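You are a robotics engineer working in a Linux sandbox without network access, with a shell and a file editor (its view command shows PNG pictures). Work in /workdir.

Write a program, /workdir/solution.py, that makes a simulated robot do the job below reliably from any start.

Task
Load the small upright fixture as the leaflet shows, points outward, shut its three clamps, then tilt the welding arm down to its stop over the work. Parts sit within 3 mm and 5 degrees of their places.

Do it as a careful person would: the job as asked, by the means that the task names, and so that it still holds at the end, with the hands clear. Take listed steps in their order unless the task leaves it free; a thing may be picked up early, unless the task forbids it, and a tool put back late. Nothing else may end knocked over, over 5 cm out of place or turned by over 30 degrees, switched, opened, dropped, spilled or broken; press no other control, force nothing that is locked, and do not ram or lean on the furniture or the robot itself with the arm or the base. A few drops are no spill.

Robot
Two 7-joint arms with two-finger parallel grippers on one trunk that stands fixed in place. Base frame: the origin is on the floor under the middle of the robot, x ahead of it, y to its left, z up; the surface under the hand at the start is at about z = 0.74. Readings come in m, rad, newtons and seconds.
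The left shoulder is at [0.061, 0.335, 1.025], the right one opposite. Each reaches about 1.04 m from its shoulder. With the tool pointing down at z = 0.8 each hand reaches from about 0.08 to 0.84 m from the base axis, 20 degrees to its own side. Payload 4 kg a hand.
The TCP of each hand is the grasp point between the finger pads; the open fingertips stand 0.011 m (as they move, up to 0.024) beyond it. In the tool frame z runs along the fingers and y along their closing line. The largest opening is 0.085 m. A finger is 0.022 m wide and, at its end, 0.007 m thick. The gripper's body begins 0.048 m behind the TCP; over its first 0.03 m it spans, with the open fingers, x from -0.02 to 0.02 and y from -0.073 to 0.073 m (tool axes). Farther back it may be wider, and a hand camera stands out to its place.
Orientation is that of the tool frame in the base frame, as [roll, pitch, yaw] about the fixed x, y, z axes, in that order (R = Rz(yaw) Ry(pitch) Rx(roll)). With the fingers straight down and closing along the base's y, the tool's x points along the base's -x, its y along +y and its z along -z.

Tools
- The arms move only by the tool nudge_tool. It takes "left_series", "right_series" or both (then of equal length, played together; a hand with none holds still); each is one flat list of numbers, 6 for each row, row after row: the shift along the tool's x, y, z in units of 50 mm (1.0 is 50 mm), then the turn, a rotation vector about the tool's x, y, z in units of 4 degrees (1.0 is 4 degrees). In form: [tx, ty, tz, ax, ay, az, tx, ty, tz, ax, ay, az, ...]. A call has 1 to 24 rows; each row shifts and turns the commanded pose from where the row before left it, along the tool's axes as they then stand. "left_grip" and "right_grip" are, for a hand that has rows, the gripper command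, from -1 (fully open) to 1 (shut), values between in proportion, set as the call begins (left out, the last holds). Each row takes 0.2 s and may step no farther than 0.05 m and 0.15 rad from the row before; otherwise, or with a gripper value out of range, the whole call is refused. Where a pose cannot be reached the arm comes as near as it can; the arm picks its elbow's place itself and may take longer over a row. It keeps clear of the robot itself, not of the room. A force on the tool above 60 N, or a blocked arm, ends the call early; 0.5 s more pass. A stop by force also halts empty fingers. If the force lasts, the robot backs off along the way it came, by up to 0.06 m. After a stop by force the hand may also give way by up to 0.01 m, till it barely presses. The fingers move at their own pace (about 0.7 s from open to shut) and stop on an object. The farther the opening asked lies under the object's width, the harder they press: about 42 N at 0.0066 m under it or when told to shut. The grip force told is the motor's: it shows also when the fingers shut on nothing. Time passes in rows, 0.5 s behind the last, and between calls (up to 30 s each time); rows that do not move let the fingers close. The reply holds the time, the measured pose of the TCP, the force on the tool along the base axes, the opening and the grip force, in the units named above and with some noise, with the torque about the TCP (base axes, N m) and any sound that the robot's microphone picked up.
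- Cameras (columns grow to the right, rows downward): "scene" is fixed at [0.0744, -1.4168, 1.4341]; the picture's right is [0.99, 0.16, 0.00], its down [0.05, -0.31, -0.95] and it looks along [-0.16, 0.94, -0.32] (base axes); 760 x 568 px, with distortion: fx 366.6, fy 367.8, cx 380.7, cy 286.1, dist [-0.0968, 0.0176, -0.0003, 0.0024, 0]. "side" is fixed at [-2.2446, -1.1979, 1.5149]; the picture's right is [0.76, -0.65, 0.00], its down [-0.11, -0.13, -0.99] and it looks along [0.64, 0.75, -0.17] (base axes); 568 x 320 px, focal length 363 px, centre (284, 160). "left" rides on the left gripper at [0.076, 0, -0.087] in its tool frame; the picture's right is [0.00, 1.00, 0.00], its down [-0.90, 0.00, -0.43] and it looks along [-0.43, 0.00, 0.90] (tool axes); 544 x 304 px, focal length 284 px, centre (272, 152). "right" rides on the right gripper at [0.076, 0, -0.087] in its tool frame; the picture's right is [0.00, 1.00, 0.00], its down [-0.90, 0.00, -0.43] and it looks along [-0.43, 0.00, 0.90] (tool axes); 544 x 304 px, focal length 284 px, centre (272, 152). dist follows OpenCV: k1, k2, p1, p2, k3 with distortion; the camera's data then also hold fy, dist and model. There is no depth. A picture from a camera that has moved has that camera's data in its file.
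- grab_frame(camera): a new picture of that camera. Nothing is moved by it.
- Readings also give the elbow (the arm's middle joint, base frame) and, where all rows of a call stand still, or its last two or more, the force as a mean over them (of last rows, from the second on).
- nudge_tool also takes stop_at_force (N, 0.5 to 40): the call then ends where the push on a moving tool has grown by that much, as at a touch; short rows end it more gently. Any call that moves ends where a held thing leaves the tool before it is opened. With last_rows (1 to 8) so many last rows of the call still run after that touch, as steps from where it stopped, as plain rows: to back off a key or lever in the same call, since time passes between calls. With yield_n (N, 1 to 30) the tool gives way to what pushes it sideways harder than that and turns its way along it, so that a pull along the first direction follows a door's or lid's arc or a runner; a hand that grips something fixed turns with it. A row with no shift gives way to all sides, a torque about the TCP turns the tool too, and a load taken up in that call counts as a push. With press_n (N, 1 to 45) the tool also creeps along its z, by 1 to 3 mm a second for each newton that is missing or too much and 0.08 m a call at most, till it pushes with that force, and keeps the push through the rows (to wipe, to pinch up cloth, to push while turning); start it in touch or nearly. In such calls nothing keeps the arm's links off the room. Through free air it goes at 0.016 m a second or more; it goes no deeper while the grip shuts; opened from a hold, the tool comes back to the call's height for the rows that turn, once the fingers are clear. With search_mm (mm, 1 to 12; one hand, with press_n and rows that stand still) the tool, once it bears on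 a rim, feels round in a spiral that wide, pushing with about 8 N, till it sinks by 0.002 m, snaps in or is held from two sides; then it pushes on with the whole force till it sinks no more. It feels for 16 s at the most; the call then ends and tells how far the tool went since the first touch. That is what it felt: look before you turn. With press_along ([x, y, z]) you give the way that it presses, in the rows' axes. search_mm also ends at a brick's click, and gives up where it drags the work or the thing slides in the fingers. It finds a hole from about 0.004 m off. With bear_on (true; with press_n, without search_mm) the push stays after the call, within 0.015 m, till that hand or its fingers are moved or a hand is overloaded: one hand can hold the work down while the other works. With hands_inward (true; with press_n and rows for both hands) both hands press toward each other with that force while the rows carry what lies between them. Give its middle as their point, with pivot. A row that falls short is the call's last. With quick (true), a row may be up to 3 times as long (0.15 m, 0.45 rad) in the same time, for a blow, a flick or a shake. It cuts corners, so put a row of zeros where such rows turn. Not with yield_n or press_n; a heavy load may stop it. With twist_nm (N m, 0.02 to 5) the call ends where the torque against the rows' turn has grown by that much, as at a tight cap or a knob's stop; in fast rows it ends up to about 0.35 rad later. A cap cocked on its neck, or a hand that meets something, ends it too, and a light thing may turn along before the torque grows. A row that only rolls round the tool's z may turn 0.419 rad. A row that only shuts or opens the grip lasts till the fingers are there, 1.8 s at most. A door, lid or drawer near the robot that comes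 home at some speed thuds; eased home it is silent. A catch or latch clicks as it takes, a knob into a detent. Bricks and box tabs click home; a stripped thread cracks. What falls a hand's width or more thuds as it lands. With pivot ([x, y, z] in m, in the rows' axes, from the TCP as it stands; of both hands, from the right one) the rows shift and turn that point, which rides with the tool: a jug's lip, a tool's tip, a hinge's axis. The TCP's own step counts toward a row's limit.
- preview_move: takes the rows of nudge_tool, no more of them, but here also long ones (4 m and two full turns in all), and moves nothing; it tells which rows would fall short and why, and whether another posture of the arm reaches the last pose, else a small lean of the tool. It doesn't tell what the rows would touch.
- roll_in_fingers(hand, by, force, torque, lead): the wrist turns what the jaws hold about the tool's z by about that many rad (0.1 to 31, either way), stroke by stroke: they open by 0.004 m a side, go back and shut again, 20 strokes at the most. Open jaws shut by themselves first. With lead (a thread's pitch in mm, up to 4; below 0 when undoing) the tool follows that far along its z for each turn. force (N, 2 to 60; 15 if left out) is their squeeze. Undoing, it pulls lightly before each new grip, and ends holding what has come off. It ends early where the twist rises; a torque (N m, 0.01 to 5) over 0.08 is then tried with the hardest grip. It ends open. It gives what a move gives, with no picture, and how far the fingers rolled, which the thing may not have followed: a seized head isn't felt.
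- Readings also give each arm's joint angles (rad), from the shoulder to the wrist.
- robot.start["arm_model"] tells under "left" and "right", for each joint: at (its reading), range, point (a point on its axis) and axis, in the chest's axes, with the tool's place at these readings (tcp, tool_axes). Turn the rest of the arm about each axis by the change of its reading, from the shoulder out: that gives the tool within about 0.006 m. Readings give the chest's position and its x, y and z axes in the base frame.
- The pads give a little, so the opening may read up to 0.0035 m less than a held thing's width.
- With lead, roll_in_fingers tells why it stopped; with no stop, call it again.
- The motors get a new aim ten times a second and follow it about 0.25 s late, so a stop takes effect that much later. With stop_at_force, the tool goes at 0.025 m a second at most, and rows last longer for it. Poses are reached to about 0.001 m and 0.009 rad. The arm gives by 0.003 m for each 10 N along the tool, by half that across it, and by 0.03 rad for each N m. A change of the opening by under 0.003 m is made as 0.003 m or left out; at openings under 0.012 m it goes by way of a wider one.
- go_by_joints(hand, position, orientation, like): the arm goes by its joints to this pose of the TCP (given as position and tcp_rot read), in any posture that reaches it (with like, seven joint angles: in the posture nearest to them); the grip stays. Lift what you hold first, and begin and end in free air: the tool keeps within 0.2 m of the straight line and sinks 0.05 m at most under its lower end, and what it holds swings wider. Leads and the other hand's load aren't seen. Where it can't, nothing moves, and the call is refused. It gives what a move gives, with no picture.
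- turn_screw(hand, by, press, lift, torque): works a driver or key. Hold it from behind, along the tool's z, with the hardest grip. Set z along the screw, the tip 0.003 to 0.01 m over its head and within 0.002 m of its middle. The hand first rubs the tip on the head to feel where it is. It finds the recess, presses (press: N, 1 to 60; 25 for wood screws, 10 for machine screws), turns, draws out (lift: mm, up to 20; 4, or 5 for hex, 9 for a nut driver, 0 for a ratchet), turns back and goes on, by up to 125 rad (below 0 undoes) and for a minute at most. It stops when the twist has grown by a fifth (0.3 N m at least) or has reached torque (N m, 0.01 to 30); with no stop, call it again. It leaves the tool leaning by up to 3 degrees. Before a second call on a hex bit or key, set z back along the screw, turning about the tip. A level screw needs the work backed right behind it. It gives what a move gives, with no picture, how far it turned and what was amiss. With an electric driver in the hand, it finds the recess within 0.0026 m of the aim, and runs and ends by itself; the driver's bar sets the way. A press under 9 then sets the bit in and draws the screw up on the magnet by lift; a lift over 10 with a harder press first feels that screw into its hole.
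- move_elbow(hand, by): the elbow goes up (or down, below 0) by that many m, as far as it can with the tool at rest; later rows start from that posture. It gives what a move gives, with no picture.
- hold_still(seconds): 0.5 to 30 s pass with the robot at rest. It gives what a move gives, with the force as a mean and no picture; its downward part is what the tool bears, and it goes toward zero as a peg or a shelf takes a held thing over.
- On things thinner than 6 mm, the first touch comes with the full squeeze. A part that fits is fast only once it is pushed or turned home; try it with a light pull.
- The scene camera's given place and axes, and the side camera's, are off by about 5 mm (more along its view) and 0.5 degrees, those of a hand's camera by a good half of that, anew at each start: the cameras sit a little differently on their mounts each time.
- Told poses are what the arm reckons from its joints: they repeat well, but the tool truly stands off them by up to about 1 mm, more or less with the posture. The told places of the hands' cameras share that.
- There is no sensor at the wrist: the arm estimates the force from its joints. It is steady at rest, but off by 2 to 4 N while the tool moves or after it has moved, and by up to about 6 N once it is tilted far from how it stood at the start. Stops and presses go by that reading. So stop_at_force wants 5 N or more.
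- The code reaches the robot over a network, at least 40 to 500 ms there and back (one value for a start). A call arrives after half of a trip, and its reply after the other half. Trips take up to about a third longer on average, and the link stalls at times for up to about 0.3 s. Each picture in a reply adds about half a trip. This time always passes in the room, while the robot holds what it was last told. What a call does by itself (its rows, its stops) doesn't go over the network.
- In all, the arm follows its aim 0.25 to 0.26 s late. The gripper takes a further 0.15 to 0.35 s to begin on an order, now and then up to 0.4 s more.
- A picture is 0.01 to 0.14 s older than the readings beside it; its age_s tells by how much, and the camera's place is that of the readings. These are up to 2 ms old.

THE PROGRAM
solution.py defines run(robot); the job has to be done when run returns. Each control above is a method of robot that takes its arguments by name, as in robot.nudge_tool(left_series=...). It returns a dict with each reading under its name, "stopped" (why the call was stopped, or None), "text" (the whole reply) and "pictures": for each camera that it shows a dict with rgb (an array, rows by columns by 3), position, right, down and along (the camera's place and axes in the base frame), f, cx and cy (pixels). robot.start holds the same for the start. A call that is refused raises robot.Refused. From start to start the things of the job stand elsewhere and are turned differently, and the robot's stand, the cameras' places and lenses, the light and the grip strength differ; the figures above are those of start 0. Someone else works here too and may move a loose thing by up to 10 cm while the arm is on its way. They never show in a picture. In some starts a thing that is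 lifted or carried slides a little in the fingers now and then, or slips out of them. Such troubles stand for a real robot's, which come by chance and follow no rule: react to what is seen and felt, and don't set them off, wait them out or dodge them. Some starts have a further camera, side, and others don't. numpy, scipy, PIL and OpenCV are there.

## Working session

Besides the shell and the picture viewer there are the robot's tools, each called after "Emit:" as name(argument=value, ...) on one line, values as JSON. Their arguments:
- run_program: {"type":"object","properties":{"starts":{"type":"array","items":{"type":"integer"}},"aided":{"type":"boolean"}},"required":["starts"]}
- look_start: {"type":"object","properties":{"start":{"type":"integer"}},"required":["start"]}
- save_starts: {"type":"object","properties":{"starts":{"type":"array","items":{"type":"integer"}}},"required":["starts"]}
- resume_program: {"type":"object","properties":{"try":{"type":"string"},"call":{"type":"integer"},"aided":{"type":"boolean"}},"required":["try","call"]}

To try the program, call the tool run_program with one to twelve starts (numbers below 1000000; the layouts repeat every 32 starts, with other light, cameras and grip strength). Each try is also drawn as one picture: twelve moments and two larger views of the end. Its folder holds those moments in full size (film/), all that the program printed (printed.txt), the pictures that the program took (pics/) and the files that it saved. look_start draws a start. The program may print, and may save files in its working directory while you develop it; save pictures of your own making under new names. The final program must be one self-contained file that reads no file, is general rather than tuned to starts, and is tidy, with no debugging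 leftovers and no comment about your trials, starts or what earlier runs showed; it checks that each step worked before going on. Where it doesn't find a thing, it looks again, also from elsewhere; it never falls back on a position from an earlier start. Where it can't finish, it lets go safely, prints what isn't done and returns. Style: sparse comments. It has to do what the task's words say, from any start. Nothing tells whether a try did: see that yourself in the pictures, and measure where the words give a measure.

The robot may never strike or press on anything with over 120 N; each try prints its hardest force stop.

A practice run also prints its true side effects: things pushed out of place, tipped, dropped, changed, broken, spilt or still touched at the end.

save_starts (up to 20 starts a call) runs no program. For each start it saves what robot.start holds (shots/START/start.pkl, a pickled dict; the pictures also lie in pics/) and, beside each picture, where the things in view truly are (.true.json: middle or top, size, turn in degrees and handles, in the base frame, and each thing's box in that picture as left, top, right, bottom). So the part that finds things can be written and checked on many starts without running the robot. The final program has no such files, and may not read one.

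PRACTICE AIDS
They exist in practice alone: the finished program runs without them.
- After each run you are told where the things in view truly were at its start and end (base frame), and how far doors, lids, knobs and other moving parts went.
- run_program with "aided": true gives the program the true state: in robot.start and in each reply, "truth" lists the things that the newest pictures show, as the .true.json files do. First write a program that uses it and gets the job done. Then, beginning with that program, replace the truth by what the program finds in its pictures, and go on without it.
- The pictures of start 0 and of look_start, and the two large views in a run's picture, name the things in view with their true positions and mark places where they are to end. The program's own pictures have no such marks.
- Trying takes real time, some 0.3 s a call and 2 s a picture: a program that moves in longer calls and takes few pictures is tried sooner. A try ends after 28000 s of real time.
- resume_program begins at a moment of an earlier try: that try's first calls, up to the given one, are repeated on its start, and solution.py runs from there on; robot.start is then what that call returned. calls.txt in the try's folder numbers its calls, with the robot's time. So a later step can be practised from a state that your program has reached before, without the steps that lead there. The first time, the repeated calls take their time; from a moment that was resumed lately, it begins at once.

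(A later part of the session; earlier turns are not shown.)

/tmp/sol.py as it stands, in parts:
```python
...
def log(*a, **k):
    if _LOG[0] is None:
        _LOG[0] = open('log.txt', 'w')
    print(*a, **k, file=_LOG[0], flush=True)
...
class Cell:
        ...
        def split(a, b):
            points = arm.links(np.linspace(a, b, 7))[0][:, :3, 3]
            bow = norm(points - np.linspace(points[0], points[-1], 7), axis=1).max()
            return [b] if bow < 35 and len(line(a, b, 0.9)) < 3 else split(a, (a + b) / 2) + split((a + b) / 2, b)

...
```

Emit:
run_program(starts=[0,1,2,3,4,5,8,9,10,11], aided=true)

```text
start 0: the program ran to its end; ended at 1061 s after 504 calls; force stops 0; side effects: none; picture: runs/014_start0/film.png
truly, at the start (base frame, m): spigot foot middle [0.288, -0.319, 0.751], turned -101.0 degrees; pointed upright middle [0.374, 0.133, 0.752], turned -88.0 degrees; spigot foot middle [0.536, -0.324, 0.751], turned 168.0 degrees; pointed upright middle [0.381, 0.19, 0.752], turned -92.0 degrees; short cross tube middle [0.31, -0.179, 0.75], turned -90.0 degrees; right fixture clamp plunger middle [0.386, -0.212, 0.892], slid to 0.0121 (shut -0.001, open 0.014); left fixture clamp plunger middle [0.386, 0.023, 0.892], slid to 0.0121 (shut -0.001, open 0.014); right fixture clamp lever middle [0.345, -0.229, 0.892], turned to 98.0 degrees (shut 0.0, open 98.0); left fixture clamp lever middle [0.345, 0.039, 0.892], turned to 98.0 degrees (shut 0.0, open 98.0); welding arm middle [0.509, -0.087, 0.932], turned to 0.0 degrees (shut 0.0, open 50.0); middle fixture clamp lever middle [0.326, -0.095, 0.862], turned to 98.0 degrees (shut 0.0, open 98.0); middle fixture clamp plunger middle [0.342, -0.095, 0.822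], slid to 0.0121 (shut -0.001, open 0.014); leaflet middle [0.74, -0.098, 1.013], turned -90.0 degrees; star nut middle [0.485, 0.28, 0.751], turned -90.0 degrees; clamp bridge middle [0.365, 0.288, 0.748], turned -90.0 degrees
truly, at the end (base frame, m): spigot foot middle [0.385, -0.17, 0.781], turned -90.0 degrees; pointed upright middle [0.385, -0.17, 0.869], turned 90.0 degrees; spigot foot middle [0.385, -0.019, 0.781], turned -90.0 degrees; pointed upright middle [0.384, -0.02, 0.869], turned -90.0 degrees; short cross tube middle [0.382, -0.095, 0.82], turned -90.0 degrees; locating peg middle [0.353, 0.735, 0.772], turned -90.0 degrees
truly, parts that move: right fixture clamp plunger slides from -1 (shut) to 14 (open) mm: 12.1 at the start, 0 to 12.1 on the way, 0 at the end; left fixture clamp plunger slides from -1 (shut) to 14 (open) mm: 12.1 at the start, 0 to 12.1 on the way, 0 at the end; right fixture clamp lever turns from 0 (shut) to 98 (open) degrees: 98 at the start, -0 to 98 on the way, -0 at the end; left fixture clamp lever turns from 0 (shut) to 98 (open) degrees: 98 at the start, -0 to 98 on the way, -0 at the end; welding arm turns from 0 (shut) to 50 (open) degrees: 0 at the start, 0 to 50 on the way, 50 at the end; middle fixture clamp lever turns from 0 (shut) to 98 (open) degrees: 98 at the start, -0 to 98 on the way, -0 at the end; middle fixture clamp plunger slides from -1 (shut) to 14 (open) mm: 12.1 at the start, 0 to 12.1 on the way, 0 at the end
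load the left foot: no way to the next pose
solution.py:1769: UserWarning: Gimbal lock detected. Setting third angle to zero since it is not possible to uniquely determine all angles.
  return cheapest(grasps[some], np.r_[picks, first[None, some]], spots + goals, np.r_[middle, last[:, some]])
The fixture is loaded and clamped, the welding arm is down.

start 1: the program ran to its end; ended at 220 s after 86 calls; force stops 0; side effects: none; picture: runs/014_start1/film.png
truly, at the start (base frame, m): spigot foot middle [0.351, -0.346, 0.751], turned 37.0 degrees; pointed upright middle [0.358, 0.114, 0.752], turned -87.0 degrees; spigot foot middle [0.556, -0.221, 0.751], turned 10.0 degrees; pointed upright middle [0.366, 0.191, 0.752], turned -103.0 degrees; short cross tube middle [0.283, 0.012, 0.75], turned -98.0 degrees; right fixture clamp plunger middle [0.386, -0.212, 0.892], slid to 0.0121 (shut -0.001, open 0.014); welding arm middle [0.509, -0.087, 0.932], turned to 0.0 degrees (shut 0.0, open 50.0); right fixture clamp lever middle [0.345, -0.229, 0.892], turned to 98.0 degrees (shut 0.0, open 98.0); left fixture clamp lever middle [0.345, 0.039, 0.892], turned to 98.0 degrees (shut 0.0, open 98.0); left fixture clamp plunger middle [0.386, 0.023, 0.892], slid to 0.0121 (shut -0.001, open 0.014); middle fixture clamp lever middle [0.326, -0.095, 0.862], turned to 98.0 degrees (shut 0.0, open 98.0); leaflet middle [0.744, -0.095, 1.013], turned -90.0 degrees; middle fixture clamp plunger middle [0.342, -0.095, 0.822], slid to 0.0121 (shut -0.001, open 0.014)
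truly, at the end (base frame, m): spigot foot middle [0.3, -0.314, 0.751], turned 29.0 degrees; pointed upright middle [0.358, 0.114, 0.752], turned -87.0 degrees; spigot foot middle [0.556, -0.221, 0.751], turned 10.0 degrees; pointed upright middle [0.366, 0.191, 0.752], turned -103.0 degrees; short cross tube middle [0.283, 0.012, 0.75], turned -98.0 degrees; locating peg middle [0.305, 0.735, 0.772], turned -90.0 degrees; locating peg middle [0.353, 0.735, 0.772], turned -90.0 degrees
truly, parts that move: right fixture clamp plunger slides from -1 (shut) to 14 (open) mm: 12.1 at the start, 12.1 to 12.1 on the way, 12.1 at the end; welding arm turns from 0 (shut) to 50 (open) degrees: 0 at the start, 0 to 0 on the way, 0 at the end; right fixture clamp lever turns from 0 (shut) to 98 (open) degrees: 98 at the start, 98 to 98 on the way, 98 at the end; left fixture clamp lever turns from 0 (shut) to 98 (open) degrees: 98 at the start, 98 to 98 on the way, 98 at the end; left fixture clamp plunger slides from -1 (shut) to 14 (open) mm: 12.1 at the start, 12.1 to 12.1 on the way, 12.1 at the end; middle fixture clamp lever turns from 0 (shut) to 98 (open) degrees: 98 at the start, 98 to 98 on the way, 98 at the end; middle fixture clamp plunger slides from -1 (shut) to 14 (open) mm: 12.1 at the start, 12.1 to 12.1 on the way, 12.1 at the end
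load the right foot: the foot slipped out
out of reach
Not done: load the right foot, load the left foot, load the right upright, load the left upright, load the cross tube, check the parts, shut the left clamp, shut the right clamp, shut the middle clamp, tilt the welding arm.

start 2: the program ran to its end; ended at 962 s after 446 calls; force stops 0; side effects: none; picture: runs/014_start2/film.png
truly, at the start (base frame, m): spigot foot middle [0.658, -0.472, 0.751], turned 41.0 degrees; pointed upright middle [0.624, -0.187, 0.752], turned -95.0 degrees; spigot foot middle [0.493, -0.618, 0.751], turned -136.0 degrees; pointed upright middle [0.55, -0.114, 0.752], turned -99.0 degrees; short cross tube middle [0.43, -0.392, 0.75], turned 92.0 degrees; right fixture clamp lever middle [0.495, -0.529, 0.892], turned to 98.0 degrees (shut 0.0, open 98.0); right fixture clamp plunger middle [0.536, -0.513, 0.892], slid to 0.0121 (shut -0.001, open 0.014); middle fixture clamp lever middle [0.476, -0.395, 0.862], turned to 98.0 degrees (shut 0.0, open 98.0); middle fixture clamp plunger middle [0.492, -0.395, 0.822], slid to 0.0121 (shut -0.001, open 0.014); welding arm middle [0.659, -0.387, 0.932], turned to 0.0 degrees (shut 0.0, open 50.0); left fixture clamp lever middle [0.495, -0.261, 0.892], turned to 98.0 degrees (shut 0.0, open 98.0); left fixture clamp plunger middle [0.536, -0.277, 0.892], slid to 0.0121 (shut -0.001, open 0.014); clamp bridge middle [0.515, -0.012, 0.748], turned -90.0 degrees; clamp bridge middle [0.515, 0.045, 0.748], turned -90.0 degrees; star nut middle [0.635, -0.02, 0.751], turned -90.0 degrees; star nut middle [0.635, 0.045, 0.751], turned -90.0 degrees
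truly, at the end (base frame, m): spigot foot middle [0.535, -0.32, 0.781], turned 0.0 degrees; pointed upright middle [0.534, -0.47, 0.869], turned 91.0 degrees; spigot foot middle [0.535, -0.47, 0.781], turned -180.0 degrees; pointed upright middle [0.535, -0.32, 0.869], turned -90.0 degrees; short cross tube middle [0.532, -0.395, 0.82], turned 90.0 degrees; right fixture clamp lever middle [0.521, -0.581, 0.892], turned to -0.0 degrees (shut 0.0, open 98.0)
truly, parts that move: right fixture clamp lever turns from 0 (shut) to 98 (open) degrees: 98 at the start, -0 to 98 on the way, -0 at the end; right fixture clamp plunger slides from -1 (shut) to 14 (open) mm: 12.1 at the start, 0 to 12.1 on the way, 0 at the end; middle fixture clamp lever turns from 0 (shut) to 98 (open) degrees: 98 at the start, -0 to 98 on the way, -0 at the end; middle fixture clamp plunger slides from -1 (shut) to 14 (open) mm: 12.1 at the start, 0 to 12.1 on the way, 0 at the end; welding arm turns from 0 (shut) to 50 (open) degrees: 0 at the start, 0 to 50 on the way, 50 at the end; left fixture clamp lever turns from 0 (shut) to 98 (open) degrees: 98 at the start, -0 to 98 on the way, -0 at the end; left fixture clamp plunger slides from -1 (shut) to 14 (open) mm: 12.1 at the start, 0 to 12.1 on the way, 0 at the end
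solution.py:1769: UserWarning: Gimbal lock detected. Setting third angle to zero since it is not possible to uniquely determine all angles.
  return cheapest(grasps[some], np.r_[picks, first[None, some]], spots + goals, np.r_[middle, last[:, some]])
The fixture is loaded and clamped, the welding arm is down.

start 3: the program ran to its end; ended at 699 s after 359 calls; force stops 0; side effects: none; picture: runs/014_start3/film.png
truly, at the start (base frame, m): spigot foot middle [0.354, -0.252, 0.751], turned 50.0 degrees; pointed upright middle [0.398, 0.162, 0.752], turned -87.0 degrees; spigot foot middle [0.578, -0.215, 0.751], turned -45.0 degrees; pointed upright middle [0.444, 0.241, 0.752], turned -98.0 degrees; short cross tube middle [0.324, -0.004, 0.75], turned 82.0 degrees; right fixture clamp plunger middle [0.436, -0.162, 0.892], slid to 0.0121 (shut -0.001, open 0.014); left fixture clamp plunger middle [0.436, 0.073, 0.892], slid to 0.0121 (shut -0.001, open 0.014); left fixture clamp lever middle [0.395, 0.089, 0.892], turned to 98.0 degrees (shut 0.0, open 98.0); right fixture clamp lever middle [0.395, -0.179, 0.892], turned to 98.0 degrees (shut 0.0, open 98.0); welding arm middle [0.559, -0.037, 0.932], turned to 0.0 degrees (shut 0.0, open 50.0); middle fixture clamp lever middle [0.376, -0.045, 0.862], turned to 98.0 degrees (shut 0.0, open 98.0); middle fixture clamp plunger middle [0.392, -0.045, 0.822], slid to 0.0121 (shut -0.001, open 0.014); leaflet middle [0.794, -0.045, 1.013], turned -90.0 degrees; clamp bridge middle [0.415, 0.338, 0.748], turned -90.0 degrees; star nut middle [0.535, 0.33, 0.751], turned -90.0 degrees; clamp bridge middle [0.415, 0.395, 0.748], turned -90.0 degrees
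truly, at the end (base frame, m): spigot foot middle [0.435, -0.12, 0.781], turned 90.0 degrees; pointed upright middle [0.435, -0.12, 0.869], turned 90.0 degrees; spigot foot middle [0.435, 0.031, 0.781], turned -90.0 degrees; pointed upright middle [0.434, 0.03, 0.869], turned -90.0 degrees; short cross tube middle [0.432, -0.044, 0.82], turned 90.0 degrees
truly, parts that move: right fixture clamp plunger slides from -1 (shut) to 14 (open) mm: 12.1 at the start, 0 to 12.1 on the way, 0 at the end; left fixture clamp plunger slides from -1 (shut) to 14 (open) mm: 12.1 at the start, 0 to 12.1 on the way, 0 at the end; left fixture clamp lever turns from 0 (shut) to 98 (open) degrees: 98 at the start, -0 to 98 on the way, -0 at the end; right fixture clamp lever turns from 0 (shut) to 98 (open) degrees: 98 at the start, -0 to 98 on the way, -0 at the end; welding arm turns from 0 (shut) to 50 (open) degrees: 0 at the start, 0 to 50 on the way, 50 at the end; middle fixture clamp lever turns from 0 (shut) to 98 (open) degrees: 98 at the start, -0 to 98 on the way, -0 at the end; middle fixture clamp plunger slides from -1 (shut) to 14 (open) mm: 12.1 at the start, 0 to 12.2 on the way, 0 at the end
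solution.py:1769: UserWarning: Gimbal lock detected. Setting third angle to zero since it is not possible to uniquely determine all angles.
  return cheapest(grasps[some], np.r_[picks, first[None, some]], spots + goals, np.r_[middle, last[:, some]])
The fixture is loaded and clamped, the welding arm is down.

start 4: the program ran to its end; ended at 555 s after 244 calls; force stops 0; side effects: none; picture: runs/014_start4/film.png
truly, at the start (base frame, m): spigot foot middle [0.606, -0.154, 0.751], turned 120.0 degrees; pointed upright middle [0.362, 0.179, 0.752], turned -90.0 degrees; spigot foot middle [0.301, -0.263, 0.751], turned -168.0 degrees; pointed upright middle [0.372, 0.245, 0.752], turned -99.0 degrees; short cross tube middle [0.5, 0.133, 0.75], turned 102.0 degrees; left fixture clamp plunger middle [0.386, 0.073, 0.892], slid to 0.0121 (shut -0.001, open 0.014); left fixture clamp lever middle [0.345, 0.089, 0.892], turned to 98.0 degrees (shut 0.0, open 98.0); right fixture clamp plunger middle [0.386, -0.163, 0.892], slid to 0.0121 (shut -0.001, open 0.014); right fixture clamp lever middle [0.345, -0.179, 0.892], turned to 98.0 degrees (shut 0.0, open 98.0); welding arm middle [0.509, -0.037, 0.932], turned to 0.0 degrees (shut 0.0, open 50.0); middle fixture clamp lever middle [0.326, -0.045, 0.862], turned to 98.0 degrees (shut 0.0, open 98.0); middle fixture clamp plunger middle [0.342, -0.045, 0.822], slid to 0.0121 (shut -0.001, open 0.014); star nut middle [0.485, 0.33, 0.751], turned -90.0 degrees; clamp bridge middle [0.365, 0.338, 0.748], turned -90.0 degrees; star nut middle [0.485, 0.395, 0.751], turned -90.0 degrees; clamp bridge middle [0.365, 0.395, 0.748], turned -90.0 degrees
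truly, at the end (base frame, m): spigot foot middle [0.385, 0.03, 0.781], turned 90.0 degrees; pointed upright middle [0.304, 0.109, 0.832], turned 127.0 degrees; spigot foot middle [0.385, -0.12, 0.781], turned -90.0 degrees; pointed upright middle [0.372, 0.245, 0.752], turned -99.0 degrees; short cross tube middle [0.5, 0.133, 0.75], turned 102.0 degrees
truly, parts that move: left fixture clamp plunger slides from -1 (shut) to 14 (open) mm: 12.1 at the start, 12.1 to 12.1 on the way, 12.1 at the end; left fixture clamp lever turns from 0 (shut) to 98 (open) degrees: 98 at the start, 98 to 98 on the way, 98 at the end; right fixture clamp plunger slides from -1 (shut) to 14 (open) mm: 12.1 at the start, 12.1 to 12.1 on the way, 12.1 at the end; right fixture clamp lever turns from 0 (shut) to 98 (open) degrees: 98 at the start, 98 to 98 on the way, 98 at the end; welding arm turns from 0 (shut) to 50 (open) degrees: 0 at the start, 0 to 0 on the way, 0 at the end; middle fixture clamp lever turns from 0 (shut) to 98 (open) degrees: 98 at the start, 98 to 98 on the way, 98 at the end; middle fixture clamp plunger slides from -1 (shut) to 14 (open) mm: 12.1 at the start, 12.1 to 12.1 on the way, 12.1 at the end
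load the right foot: the foot slipped out
load the right foot: the foot slipped out
load the right upright: the upright slipped out
solution.py:1769: UserWarning: Gimbal lock detected. Setting third angle to zero since it is not possible to uniquely determine all angles.
  return cheapest(grasps[some], np.r_[picks, first[None, some]], spots + goals, np.r_[middle, last[:, some]])
load the right upright: the upright is not where it was
load the right upright: the upright is not where it was
out of reach
Not done: load the right upright, load the left upright, load the cross tube, check the parts, shut the left clamp, shut the right clamp, shut the middle clamp, tilt the welding arm.

start 5: the program ran to its end; ended at 1065 s after 467 calls; force stops 0; side effects: none; picture: runs/014_start5/film.png
truly, at the start (base frame, m): spigot foot middle [0.377, -0.25, 0.751], turned -27.0 degrees; pointed upright middle [0.497, 0.128, 0.752], turned -90.0 degrees; spigot foot middle [0.675, -0.32, 0.751], turned -111.0 degrees; pointed upright middle [0.439, 0.215, 0.752], turned -92.0 degrees; short cross tube middle [0.381, -0.011, 0.75], turned -99.0 degrees; right fixture clamp lever middle [0.445, -0.229, 0.892], turned to 98.0 degrees (shut 0.0, open 98.0); right fixture clamp plunger middle [0.486, -0.212, 0.892], slid to 0.0121 (shut -0.001, open 0.014); left fixture clamp lever middle [0.445, 0.039, 0.892], turned to 98.0 degrees (shut 0.0, open 98.0); left fixture clamp plunger middle [0.486, 0.023, 0.892], slid to 0.0121 (shut -0.001, open 0.014); welding arm middle [0.609, -0.087, 0.932], turned to 0.0 degrees (shut 0.0, open 50.0); middle fixture clamp lever middle [0.426, -0.095, 0.862], turned to 98.0 degrees (shut 0.0, open 98.0); middle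 fixture clamp plunger middle [0.442, -0.095, 0.822], slid to 0.0121 (shut -0.001, open 0.014); clamp bridge middle [0.465, 0.288, 0.748], turned -90.0 degrees; star nut middle [0.585, 0.28, 0.751], turned -90.0 degrees; clamp bridge middle [0.465, 0.345, 0.748], turned -90.0 degrees; leaflet middle [0.844, -0.095, 1.013], turned -90.0 degrees
truly, at the end (base frame, m): spigot foot middle [0.485, -0.17, 0.781], turned 0.0 degrees; pointed upright middle [0.485, -0.17, 0.869], turned 90.0 degrees; spigot foot middle [0.485, -0.019, 0.781], turned -90.0 degrees; pointed upright middle [0.484, -0.02, 0.869], turned -90.0 degrees; short cross tube middle [0.482, -0.095, 0.82], turned -90.0 degrees
truly, parts that move: right fixture clamp lever turns from 0 (shut) to 98 (open) degrees: 98 at the start, -0 to 98 on the way, -0 at the end; right fixture clamp plunger slides from -1 (shut) to 14 (open) mm: 12.1 at the start, 0 to 12.1 on the way, 0 at the end; left fixture clamp lever turns from 0 (shut) to 98 (open) degrees: 98 at the start, -0 to 98 on the way, -0 at the end; left fixture clamp plunger slides from -1 (shut) to 14 (open) mm: 12.1 at the start, 0 to 12.1 on the way, 0 at the end; welding arm turns from 0 (shut) to 50 (open) degrees: 0 at the start, 0 to 48.6 on the way, 48.6 at the end; middle fixture clamp lever turns from 0 (shut) to 98 (open) degrees: 98 at the start, -0 to 98 on the way, -0 at the end; middle fixture clamp plunger slides from -1 (shut) to 14 (open) mm: 12.1 at the start, 0 to 12.1 on the way, 0 at the end
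load the right foot: the foot is not where it was
load the right foot: the foot slipped out
load the right upright: the upright slipped out
solution.py:1769: UserWarning: Gimbal lock detected. Setting third angle to zero since it is not possible to uniquely determine all angles.
  return cheapest(grasps[some], np.r_[picks, first[None, some]], spots + goals, np.r_[middle, last[:, some]])
The fixture is loaded and clamped, the welding arm is down.

start 8: the program ran to its end; ended at 1048 s after 495 calls; force stops 0; side effects: none; picture: runs/014_start8/film.png
truly, at the start (base frame, m): spigot foot middle [0.284, -0.188, 0.751], turned -113.0 degrees; pointed upright middle [0.658, 0.086, 0.752], turned -140.0 degrees; spigot foot middle [0.416, -0.284, 0.751], turned 38.0 degrees; pointed upright middle [0.814, 0.048, 0.752], turned -123.0 degrees; short cross tube middle [0.441, -0.011, 0.75], turned -122.0 degrees; right fixture clamp plunger middle [0.441, -0.176, 0.892], slid to 0.0121 (shut -0.001, open 0.014); right fixture clamp lever middle [0.4, -0.159, 0.892], turned to 98.0 degrees (shut 0.0, open 98.0); left fixture clamp lever middle [0.59, 0.031, 0.892], turned to 98.0 degrees (shut 0.0, open 98.0); welding arm middle [0.617, -0.174, 0.932], turned to 0.0 degrees (shut 0.0, open 50.0); middle fixture clamp lever middle [0.482, -0.05, 0.862], turned to 98.0 degrees (shut 0.0, open 98.0); middle fixture clamp plunger middle [0.493, -0.062, 0.822], slid to 0.0121 (shut -0.001, open 0.014); leaflet middle [0.777, -0.346, 1.013], turned -135.0 degrees
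truly, at the end (base frame, m): spigot foot middle [0.577, -0.039, 0.781], turned -45.0 degrees; pointed upright middle [0.47, -0.145, 0.869], turned 45.0 degrees; spigot foot middle [0.47, -0.146, 0.781], turned -135.0 degrees; pointed upright middle [0.576, -0.039, 0.869], turned -135.0 degrees; short cross tube middle [0.522, -0.09, 0.82], turned -135.0 degrees
truly, parts that move: right fixture clamp plunger slides from -1 (shut) to 14 (open) mm: 12.1 at the start, 0 to 12.1 on the way, 0 at the end; right fixture clamp lever turns from 0 (shut) to 98 (open) degrees: 98 at the start, -0 to 98 on the way, -0 at the end; left fixture clamp lever turns from 0 (shut) to 98 (open) degrees: 98 at the start, -0 to 98 on the way, -0 at the end; welding arm turns from 0 (shut) to 50 (open) degrees: 0 at the start, 0 to 50 on the way, 50 at the end; middle fixture clamp lever turns from 0 (shut) to 98 (open) degrees: 98 at the start, -0 to 98 on the way, -0 at the end; middle fixture clamp plunger slides from -1 (shut) to 14 (open) mm: 12.1 at the start, 0 to 12.1 on the way, 0 at the end; left fixture clamp plunger slides from -1 (shut) to 14 (open) mm: 12.1 at the start, 0 to 12.1 on the way, 0 at the end
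solution.py:1769: UserWarning: Gimbal lock detected. Setting third angle to zero since it is not possible to uniquely determine all angles.
  return cheapest(grasps[some], np.r_[picks, first[None, some]], spots + goals, np.r_[middle, last[:, some]])
load the right upright: the upright slipped out
load the right upright: the upright is not where it was
solution.py:2153: UserWarning: Gimbal lock detected. Setting third angle to zero since it is not possible to uniquely determine all angles.
  step()
The fixture is loaded and clamped, the welding arm is down.

start 9: the program ran to its end; ended at 1700 s after 537 calls; force stops 0; side effects: stand post0 on the floor; picture: runs/014_start9/film.png
truly, at the start (base frame, m): spigot foot middle [0.586, -0.287, 0.751], turned -175.0 degrees; pointed upright middle [0.694, 0.131, 0.752], turned -126.0 degrees; spigot foot middle [0.471, -0.089, 0.751], turned -172.0 degrees; pointed upright middle [0.6, 0.242, 0.752], turned -85.0 degrees; short cross tube middle [0.515, 0.035, 0.75], turned -96.0 degrees; right fixture clamp lever middle [0.545, -0.179, 0.892], turned to 98.0 degrees (shut 0.0, open 98.0); right fixture clamp plunger middle [0.586, -0.162, 0.892], slid to 0.0121 (shut -0.001, open 0.014); left fixture clamp lever middle [0.545, 0.089, 0.892], turned to 98.0 degrees (shut 0.0, open 98.0); left fixture clamp plunger middle [0.586, 0.073, 0.892], slid to 0.0121 (shut -0.001, open 0.014); middle fixture clamp lever middle [0.526, -0.045, 0.862], turned to 98.0 degrees (shut 0.0, open 98.0); middle fixture clamp plunger middle [0.542, -0.045, 0.822], slid to 0.0121 (shut -0.001, open 0.014); welding arm middle [0.709, -0.037, 0.932], turned to 0.0 degrees (shut 0.0, open 50.0); clamp bridge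 middle [0.565, 0.338, 0.748], turned -90.0 degrees; clamp bridge middle [0.565, 0.395, 0.748], turned -90.0 degrees; star nut middle [0.685, 0.33, 0.751], turned -90.0 degrees
truly, at the end (base frame, m): spigot foot middle [0.585, 0.03, 0.781], turned 90.0 degrees; pointed upright middle [0.622, -0.275, 0.012], turned -88.0 degrees; spigot foot middle [0.585, -0.12, 0.781], turned -180.0 degrees; pointed upright middle [0.584, -0.12, 0.868], turned 90.0 degrees; short cross tube middle [0.486, 0.135, 0.75], turned -90.0 degrees
truly, parts that move: right fixture clamp lever turns from 0 (shut) to 98 (open) degrees: 98 at the start, 98 to 98 on the way, 98 at the end; right fixture clamp plunger slides from -1 (shut) to 14 (open) mm: 12.1 at the start, 12.1 to 12.1 on the way, 12.1 at the end; left fixture clamp lever turns from 0 (shut) to 98 (open) degrees: 98 at the start, 98 to 98 on the way, 98 at the end; left fixture clamp plunger slides from -1 (shut) to 14 (open) mm: 12.1 at the start, 12.1 to 12.1 on the way, 12.1 at the end; middle fixture clamp lever turns from 0 (shut) to 98 (open) degrees: 98 at the start, 98 to 98 on the way, 98 at the end; middle fixture clamp plunger slides from -1 (shut) to 14 (open) mm: 12.1 at the start, 12.1 to 12.1 on the way, 12.1 at the end; welding arm turns from 0 (shut) to 50 (open) degrees: 0 at the start, 0 to 0 on the way, 0 at the end
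load the left foot: the foot is not where it was
load the left foot: no way to the next pose
solution.py:1769: UserWarning: Gimbal lock detected. Setting third angle to zero since it is not possible to uniquely determine all angles.
  return cheapest(grasps[some], np.r_[picks, first[None, some]], spots + goals, np.r_[middle, last[:, some]])
load the right upright: the upright slipped out
load the right upright: the upright is not where it was
load the right upright: the upright is not where it was
load the right upright: the upright is not where it was
load the right upright: the upright is not where it was
load the left upright: no way to move the upright on
load the left upright: no way to move the upright on
load the left upright: no way to move the upright on
load the left upright: no way to move the upright on
load the left upright: no way to move the upright on
load the left upright: no way to move the upright on
load the left upright: no way to move the upright on
load the left upright: no way to move the upright on
load the left upright: no way to move the upright on
load the left upright: no way to move the upright on
Not done: load the left upright, load the cross tube, check the parts, shut the left clamp, shut the right clamp, shut the middle clamp, tilt the welding arm.

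start 10: the program ran to its end; ended at 903 s after 417 calls; force stops 0; side effects: none; picture: runs/014_start10/film.png
truly, at the start (base frame, m): spigot foot middle [0.719, -0.169, 0.751], turned -80.0 degrees; pointed upright middle [0.552, 0.189, 0.752], turned -83.0 degrees; spigot foot middle [0.513, -0.278, 0.751], turned -100.0 degrees; pointed upright middle [0.49, 0.267, 0.752], turned -79.0 degrees; short cross tube middle [0.445, -0.114, 0.75], turned -71.0 degrees; right fixture clamp lever middle [0.495, -0.179, 0.892], turned to 98.0 degrees (shut 0.0, open 98.0); right fixture clamp plunger middle [0.536, -0.163, 0.892], slid to 0.0121 (shut -0.001, open 0.014); left fixture clamp lever middle [0.495, 0.089, 0.892], turned to 98.0 degrees (shut 0.0, open 98.0); left fixture clamp plunger middle [0.536, 0.073, 0.892], slid to 0.0121 (shut -0.001, open 0.014); middle fixture clamp lever middle [0.476, -0.045, 0.862], turned to 98.0 degrees (shut 0.0, open 98.0); welding arm middle [0.659, -0.037, 0.932], turned to 0.0 degrees (shut 0.0, open 50.0); middle fixture clamp plunger middle [0.492, -0.045, 0.822], slid to 0.0121 (shut -0.001, open 0.014); clamp bridge middle [0.515, 0.338, 0.748], turned -90.0 degrees; star nut middle [0.635, 0.33, 0.751], turned -90.0 degrees; clamp bridge middle [0.515, 0.395, 0.748], turned -90.0 degrees; leaflet middle [0.891, -0.046, 1.013], turned -90.0 degrees
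truly, at the end (base frame, m): pointed upright middle [0.534, -0.12, 0.869], turned 90.0 degrees; spigot foot middle [0.535, -0.12, 0.781], turned -90.0 degrees; pointed upright middle [0.535, 0.03, 0.869], turned -90.0 degrees; short cross tube middle [0.532, -0.045, 0.82], turned -90.0 degrees
truly, parts that move: right fixture clamp lever turns from 0 (shut) to 98 (open) degrees: 98 at the start, -0 to 98 on the way, -0 at the end; right fixture clamp plunger slides from -1 (shut) to 14 (open) mm: 12.1 at the start, 0 to 12.1 on the way, 0 at the end; left fixture clamp lever turns from 0 (shut) to 98 (open) degrees: 98 at the start, -0 to 98 on the way, -0 at the end; left fixture clamp plunger slides from -1 (shut) to 14 (open) mm: 12.1 at the start, 0 to 12.1 on the way, 0 at the end; middle fixture clamp lever turns from 0 (shut) to 98 (open) degrees: 98 at the start, -0 to 98 on the way, -0 at the end; welding arm turns from 0 (shut) to 50 (open) degrees: 0 at the start, 0 to 50 on the way, 50 at the end; middle fixture clamp plunger slides from -1 (shut) to 14 (open) mm: 12.1 at the start, 0 to 12.1 on the way, 0 at the end
solution.py:1769: UserWarning: Gimbal lock detected. Setting third angle to zero since it is not possible to uniquely determine all angles.
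  return cheapest(grasps[some], np.r_[picks, first[None, some]], spots + goals, np.r_[middle, last[:, some]])
The fixture is loaded and clamped, the welding arm is down.

start 11: the program ran to its end; ended at 809 s after 384 calls; force stops 0; side effects: none; picture: runs/014_start11/film.png
truly, at the start (base frame, m): spigot foot middle [0.491, -0.139, 0.751], turned -8.0 degrees; pointed upright middle [0.39, 0.179, 0.752], turned -80.0 degrees; spigot foot middle [0.499, -0.272, 0.751], turned -71.0 degrees; pointed upright middle [0.466, 0.269, 0.752], turned -82.0 degrees; short cross tube middle [0.283, 0.031, 0.75], turned -62.0 degrees; left fixture clamp plunger middle [0.386, 0.073, 0.892], slid to 0.0121 (shut -0.001, open 0.014); left fixture clamp lever middle [0.345, 0.089, 0.892], turned to 98.0 degrees (shut 0.0, open 98.0); right fixture clamp plunger middle [0.386, -0.163, 0.892], slid to 0.0121 (shut -0.001, open 0.014); right fixture clamp lever middle [0.345, -0.179, 0.892], turned to 98.0 degrees (shut 0.0, open 98.0); welding arm middle [0.509, -0.037, 0.932], turned to 0.0 degrees (shut 0.0, open 50.0); middle fixture clamp lever middle [0.326, -0.045, 0.862], turned to 98.0 degrees (shut 0.0, open 98.0); star nut middle [0.485, 0.33, 0.751], turned -90.0 degrees; star nut middle [0.485, 0.395, 0.751], turned -90.0 degrees; clamp bridge middle [0.365, 0.338, 0.748], turned -90.0 degrees; middle fixture clamp plunger middle [0.342, -0.045, 0.822], slid to 0.0121 (shut -0.001, open 0.014); clamp bridge middle [0.365, 0.395, 0.748], turned -90.0 degrees
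truly, at the end (base frame, m): spigot foot middle [0.385, -0.12, 0.781], turned 0.0 degrees; pointed upright middle [0.385, -0.12, 0.869], turned 90.0 degrees; spigot foot middle [0.385, 0.03, 0.781], turned -90.0 degrees; pointed upright middle [0.385, 0.03, 0.869], turned -90.0 degrees; short cross tube middle [0.382, -0.045, 0.82], turned -90.0 degrees; locating peg middle [0.305, 0.785, 0.772], turned -90.0 degrees
truly, parts that move: left fixture clamp plunger slides from -1 (shut) to 14 (open) mm: 12.1 at the start, 0 to 12.1 on the way, 0 at the end; left fixture clamp lever turns from 0 (shut) to 98 (open) degrees: 98 at the start, -0 to 98 on the way, -0 at the end; right fixture clamp plunger slides from -1 (shut) to 14 (open) mm: 12.1 at the start, 0 to 12.1 on the way, 0 at the end; right fixture clamp lever turns from 0 (shut) to 98 (open) degrees: 98 at the start, -0 to 98 on the way, -0 at the end; welding arm turns from 0 (shut) to 50 (open) degrees: 0 at the start, 0 to 50 on the way, 50 at the end; middle fixture clamp lever turns from 0 (shut) to 98 (open) degrees: 98 at the start, -0 to 98 on the way, -0 at the end; middle fixture clamp plunger slides from -1 (shut) to 14 (open) mm: 12.1 at the start, 0 to 12.1 on the way, 0 at the end
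solution.py:1769: UserWarning: Gimbal lock detected. Setting third angle to zero since it is not possible to uniquely determine all angles.
  return cheapest(grasps[some], np.r_[picks, first[None, some]], spots + goals, np.r_[middle, last[:, some]])
The fixture is loaded and clamped, the welding arm is down.
```

```bash
cd /workdir; cat > dev/slips.py <<'EOF'
import sys,re
for d in sys.argv[1:]:
    L=[re.sub(r' +',' ',l).replace('[ ','[').replace(' ]',']') for l in open(d+'/log.txt')]
    for i,l in enumerate(L):
        if l.startswith('SETBACK') and 'slipped' in l:
            j=max(k for k in range(i) if "_grip': 1.0" in L[k])
            print('==',d[-11:],l.strip()[8:], [x for x in L[:i] if x.startswith('PICK')][-1].split(' 0 ')[0])
            for x in L[j:i]:
                m=re.match(r" #(\d+) t=(\d+) cpu=\d+ nudge \{'\w+': (\d+)(.*?)\} -> (\[.*?\]) (\[.*?\]) w=(\S+) F=\[.*?\] (stopped in row \d+)?.*?(LOAD \[.*?\])?( \[|$)",x)
                if m: print('   ',m[1],'t',m[2],'rows',m[3],m[5],m[6],'w',m[7],m[8] or '','thud' if 'thud' in x else '')
                if x.startswith('hold'): print('    ',x.strip()[:90])
            for x in L[i:i+400]:
                if x.startswith('part '): print('   ->',x.strip()[:100]); break
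EOF
python dev/slips.py runs/014_start{1,4,5,8,9} | cut -c1-130
```

```text
== /014_start1 the foot slipped out PICK right foot left right foot
    70 t 173 rows 5 [-89.8 -209.9 32.2] [0.1 45. 119.4] w 18.4  
    71 t 174 rows 4 [-90.2 -209.9 48.4] [0.1 45. 119.5] w 12.0  
== /014_start4 the foot slipped out PICK right foot left None
    37 t 112 rows 5 [-83.9 -218.1 30.7] [0.2 -0.2 11.9] w 18.4  
    38 t 114 rows 4 [-84.4 -218.5 46.1] [0.2 -0.2 11.9] w 0.0 stopped in row 4 
   -> part foot [-83.3 -226. -0.] [0. 0. 12.9] ERR [-0.3 0. -0. -0.1 0.]
== /014_start4 the foot slipped out PICK right foot left None
    55 t 148 rows 5 [-82.9 -225.9 30.1] [-0.1 0.2 103.4] w 18.4  
    56 t 150 rows 4 [-83.9 -225.1 45.3] [-0.2 0.2 103.4] w 18.4  
     hold [0.28 -0.02 0.23] [0.15 0.03 -0.08] ERR [-0.7 -0.7 -0.3 0.4 0.]
    59 t 152 rows 4 [-83.4 -225.8 69.8] [-0. 0.6 120.5] w 0.0 stopped in row 4 
   -> part foot [-83.3 -227.2 -0.] [0. 0. 23.4] ERR [-0.3 -0.2 -0. 0.4 0.]
== /014_start4 the upright slipped out PICK right upright left right upright
    186 t 390 rows 5 [-18.8 222.9 161.3] [0.4 0.2 90.2] w 24.8  
    187 t 391 rows 3 [-19.4 223.5 176.6] [0.2 0.2 90.2] w 24.8  
     hold [0.4 -0.14 0.09] [0.15 -0.2 0.03] ERR [0.7 -0.7 -0. 0.2 0.]
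    190 t 395 rows 10 [-68.2 169.9 201.1] [0.3 -0. 53.8] w 24.8  
    191 t 397 rows 12 [-94.1 140.7 201.7] [0.3 -0.2 34.3] w 6.4 stopped in row 7 
   -> part upright [-172.2 145.8 12.5] [-90. -90. 0.1] ERR [-91.2 83.7 -79.5 -36.9 0.]
== /014_start5 the foot slipped out PICK right foot left right foot
    45 t 138 rows 5 [-103. -69.8 31.] [-0.2 45.2 155.6] w 18.5  
    46 t 139 rows 3 [-103. -69.2 44.6] [-0.4 45. 155.6] w 18.5  
     hold [-1.02 0.03 0.94] [0.22 0. -0.05] ERR [1. 1.1 -1. -0.1 0.]
    49 t 143 rows 4 [-105.3 -71.3 64.6] [0.4 45.3 168.] w 0.0 stopped in row 4 
   -> part foot [-94.4 -75.4 -0.] [-0. 0. 68.4] ERR [0.6 -0.4 -0. -0.6 0.]
== /014_start5 the upright slipped out PICK right upright left right upright
    201 t 462 rows 5 [109.3 238.6 161.6] [-0.2 -11.8 90.2] w 24.7  
    202 t 464 rows 4 [109.1 237.8 176.9] [-0.2 -11.7 90.2] w 24.7  
     hold [-0.31 0.03 0.15] [-0.04 -0.31 -0.02] ERR [1.3 0.1 -0.1 0.1 0.]
    205 t 472 rows 24 [-95.2 243.5 202.] [0.2 -12. 0.] w 24.7  
    206 t 482 rows 24 [-126. 8.2 201.9] [0.2 -11.9 -0.] w 24.7  
    207 t 484 rows 9 [-131.2 -30.5 203.4] [0.4 -12.1 -0.] w 5.2 stopped in row 5 
   -> part upright [-122.6 -11.8 0.6] [-0. -0. -169.4] ERR [-0.5 0.2 0.5 3.6 0.]
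== /014_start8 the upright slipped out PICK right upright left right upright
    178 t 367 rows 5 [-31. 240.6 162.3] [-0.1 0.5 149.7] w 24.8  
    179 t 368 rows 4 [-30.8 239.7 178.] [0.2 -0.1 149.7] w 24.8  
     hold [0.61 0.13 -0.47] [-0.2 -0.14 0.04] ERR [0.1 -0.3 -0.4 0.7 1.]
    182 t 375 rows 24 [-100.4 137.9 202.3] [-0. 0.4 51.3] w 24.8  
    183 t 377 rows 24 [-120.1 111.1 203.5] [-0.1 0.4 22.8] w 4.0 stopped in row 7 
   -> part upright [-174. 291.7 12.5] [90. 0. -0.2] ERR [-63.7 73.8 -79.5 -25.2 0.]
== /014_start9 the upright slipped out PICK right upright right right upright
    212 t 548 rows 5 [-90.3 -70.5 161.2] [-0.5 0.1 -150.7] w 25.2  
    213 t 549 rows 3 [-90.5 -70.9 175.5] [-0.5 0.1 -150.7] w 25.2  
     hold [-0.34 0.06 -0.04] [0.19 -0.34 -0.] ERR [-0.7 1.1 -0.8 0.3 1.]
    216 t 557 rows 24 [-99.7 -68.2 211.3] [0.4 -0.1 -46.9] w 0.0 stopped in row 23 
   -> part upright [-172.2 -81.6 12.5] [-89.2 90. -179.1] ERR [-187.1 -460.5 0.5 -94.9 90.]
```

```bash
cd /workdir; sq(){ sed -E 's/ +/ /g; s/\[ /[/g; s/ \]/]/g'; }; grep -A22 "#216 " runs/014_start9/log.txt | sq | grep -vE "^register|grab|swung" | cut -c1-330 | sed -E "s/cpu=[0-9]+ //; s/; the commanded pose is now the measured one//" | head -16; grep -n "thud" runs/014_start9/log.txt | sq | cut -c1-60; echo; grep -B6 "GIVING" runs/014_start1/log.txt | sq | cut -c1-420; grep -B4 "GIVING" runs/014_start4/log.txt | sq | cut -c1-420
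```

```text
 #216 t=557 nudge {'right_series': 24} -> [-99.7 -68.2 211.3] [0.4 -0.1 -46.9] w=0.0 F=[0. -0.9 -0.7] stopped in row 23 (right hand): the held thing left the tool; the commanded pose is now th LOAD [19.6 22.6 49. 12.1 12.] ['stopped in row 23 (right hand): the held thing left the tool; the commanded pose is now the measur
SETBACK the upright slipped out
 #217 t=559 nudge {'right_series': 5, 'right_grip': 0.08235294117647063} -> [-99.6 -68.2 211.4] [0.2 -0.1 -47.1] w=38.8 F=[-0.2 -0.7 -0.7] ['heard: thud']
 #218 t=561 nudge {'right_series': 6, 'stop_at_force': 10} -> [-99.9 -68.6 233.9] [0.4 -0.1 -47.1] w=38.8 F=[0. -0.8 -0.1] 
 route (0.59, 0.0, 4) 0.13
 #219 t=564 nudge {'right_series': 10} -> [-211. -71. 267.1] [-0.1 -4. 0.1] w=38.8 F=[0.11 -0.7 0.9] 
 #220 t=567 nudge {'right_series': 5, 'right_grip': -1.0} -> [-210.8 -71. 267.] [-0.1 -4. 0.1] w=84.8 F=[0.2 -0.5 0.7] 
 #221 t=568 hold_ {'seconds': 0.5} -> [-210.8 -71. 267.] [-0.1 -4. 0.1] w=84.8 F=[0.21 -0.8 0.8] 
 shot 35 survey
 cand upright [-77.6 277.9 12.5] [90. -0. 94.7] [(0.99, 0.84), (0.95, 0.78), (0.99, 0.82), (0.93, 0.7), (0.99, 0.84), (0.87, 0.8), (0.99, 0.82), (0.96, 0.68)] 62
 cand upright [133.4 295.4 12.5] [90. 0. -85.2] [(0.88, 0.73), (0.87, 0.74), (0.88, 0.71), (0.88, 0.76), (0.88, 0.72), (0.89, 0.79), (0.88, 0.68), (0.85, 0.68)] 36
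 cand upright [-110.5 76.4 12.5] [-90. 0. -3.] [(0.64, 0.25), (0.65, 0.31), (0.69, 0.35), (0.63, 0.32), (0.64, 0.3), (0.6, 0.34), (0.72, 0.3), (0.7, 0.29)] 84
 route (1.54, 0.0, 16) 0.43
 #223 t=576 nudge {'right_series': 24} -> [-170.7 -129.5 266.8] [-0.8 3. -154.7] w=84.8 F=[0.5 -0.2 -0.1] 
 #224 t=581 nudge {'right_series': 22} -> [-135.5 -180.2 267.] [0.1 -4. 69.9] w=84.8 F=[-0.4 -0.6 0.] 
 #225 t=582 hold_ {'seconds': 0.5} -> [-135.5 -180.6 267.2] [0.1 -4. 69.9] w=84.8 F=[-0.4 -0.4 0.1] 
547: #217 t=559 cpu=82 nudge {'right_series': 5, 'right_grip

 swung [1.11 0.97 -0.6 0.74 1.02 1.37 0.48] 0.01
 #79 t=197 cpu=27 go_by {'hand': 'left'} -> [-59.8 -213.8 215.9] [-10.6 -14.2 34.2] w=32.9 F=[0.7 -1.2 -0.1] 
 swung [1.22 0.98 -0.3 0.66 0.55 1.47 1.15] 0.01
 #80 t=200 cpu=27 go_by {'hand': 'left'} -> [-145.4 -219.6 215.1] [0.1 -4. -0.1] w=32.9 F=[1.2 -0.7 1.1] 
 swung [1.33 0.98 -0. 0.57 0.07 1.58 1.81] 0.02
 #81 t=201 cpu=27 nudge {'left_series': 2} -> [-155.8 -219.7 215.6] [0. -4.1 0.] w=32.9 F=[-0.4 -0.8 0.2] ['left hand out of reach, approached as far as the arm can: row 1 (row 1: the arm would meet the other arm; short by 0.014 m and 0.0 rad)']
GIVING UP out of reach
 cand upright [-104.6 305.6 12.5] [139.6 90. 130.1] [(0.94, 0.77), (0.98, 0.83), (0.95, 0.74), (0.95, 0.75), (0.9, 0.82), (0.93, 0.77), (0.93, 0.76), (0.95, 0.78)] 55
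 cand upright [135.5 67.2 12.5] [-135.5 -90. 60.1] [(0.65, 0.34), (0.7, 0.5), (0.75, 0.48), (0.66, 0.42), (0.68, 0.45), (0.7, 0.53), (0.65, 0.41), (0.74, 0.46)] 45
 route (2.31, 0.77, 7) 1.58
 #235 t=536 cpu=89 nudge {'left_series': 21} -> [-212.5 346.7 291.9] [-0.1 -4.1 -69.9] w=85.2 F=[0.1 -1.2 2.9] ["left hand out of reach, approached as far as the arm can: row 20 (row 20: the arm would meet the robot's body; short by 0.024 m and 0.0 rad)"]
GIVING UP out of reach
```

```bash
cd /workdir; sq(){ sed -E 's/ +/ /g; s/\[ /[/g; s/ \]/]/g'; }; grep -hE "REFUSED" runs/014_start*/log.txt | sq | sed -E 's/go_by_joints was refused: //' | cut -c1-200 | head -8; echo; grep -cE "would meet|out of reach" runs/014_start*/log.txt | tr '\n' ' ' | sed 's/runs.014_//g; s/.log.txt//g'; echo; grep -A12 "before welding" runs/014_start5/log.txt | sq | grep -E "nudge|felt|lever" | cut -c1-200; grep -E "^felt|^lever weld" runs/014_start*/log.txt | sq | cut -c10-75;  export OMP_NUM_THREADS=1; grep -E "shot|^part" runs/014_start8/log.txt | grep -B2 -A0 "174\." | head -4
```

```text
start0:0 start1:2 start10:0 start11:0 start2:0 start3:0 start4:2 start5:0 start8:0 start9:0 
 #449 t=1017 cpu=106 nudge {'left_series': 11, 'stop_at_force': 10} -> [122.8 8.6 300.9] [0.2 -21.9 0.3] w=49.9 F=[-2.1 -0.8 2.4] 
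 #450 t=1019 cpu=106 nudge {'left_series': 5, 'left_grip': 0.5294117647058824} -> [122.8 7.9 300.9] [-0.1 -21.9 0.2] w=24.4 F=[0.2 -3.1 2.1] 
 #451 t=1025 cpu=106 nudge {'left_series': 24, 'stop_at_force': 20} -> [11.3 7.7 269.] [0.2 -38.2 -0.1] w=24.4 F=[1.5 -4.2 3.] 
 #452 t=1028 cpu=106 nudge {'left_series': 12, 'stop_at_force': 20} -> [-34.8 8.1 231.5] [0.3 -46.1 0.] w=24.4 F=[-0.1 -2.7 3.4] 
 #453 t=1032 cpu=106 nudge {'left_series': 19, 'stop_at_force': 11} -> [-46.8 8.1 212.9] [0.3 -50.1 -0.1] w=19.5 F=[-1.5 -1.6 -4.2] stopped in row 16 (left hand): the force on the tool changed by as m
 #454 t=1034 cpu=106 nudge {'left_series': 5, 'left_grip': -0.17647058823529416} -> [-46.5 8.9 214.5] [0.2 -50.1 0.] w=50.4 F=[-1.6 -0.2 0.3] 
 #455 t=1037 cpu=106 nudge {'left_series': 7, 'stop_at_force': 20} -> [-89. 9.1 251.5] [0.2 -50.1 0.1] w=50.4 F=[0.1 0.3 0.1] 
 #456 t=1040 cpu=107 nudge {'left_series': 9} -> [-128.1 10.4 476.9] [-0.2 -20.8 0.1] w=50.4 F=[-0.4 -0.8 -0.7] 
 #457 t=1043 cpu=107 nudge {'left_series': 5, 'left_grip': -1.0} -> [-128.2 10.3 475.6] [-0.2 -20.8 0.1] w=85.3 F=[-0.9 -0.8 0.] 
start0/log.txt:lever welding arm 1.0 48.7 {'weldin': 50.0, 'middle
start0/log.txt:felt 52.404544091140544
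start10/log.txt:lever welding arm 1.0 52.3 {'middle': -0.0, 'weldi
start10/log.txt:felt 52.15288999427714
start11/log.txt:lever welding arm 1.0 48.9 {'weldin': 50.0, 'middl
start11/log.txt:felt 52.92879520430152
start2/log.txt:lever welding arm 0.92 50.2 {'middle': -0.0, 'weldi
start2/log.txt:felt 52.29493726057576
start3/log.txt:lever welding arm 1.0 48.8 {'weldin': 50.0, 'middle
start3/log.txt:felt 51.66787247113228
start5/log.txt:lever welding arm 1.0 47.9 {'weldin': 48.6, 'middle
start5/log.txt:felt 53.4643974127104
start8/log.txt:lever welding arm 0.7 51.6 {'middle': -0.0, 'weldin
start8/log.txt:felt 51.94581945007917
   shot 27 survey
   shot 28 survey
part upright [-174.   291.7   12.5] [90.   0.  -0.2] ERR [-63.7  73.8 -79.5 -25.2   0. ]
```

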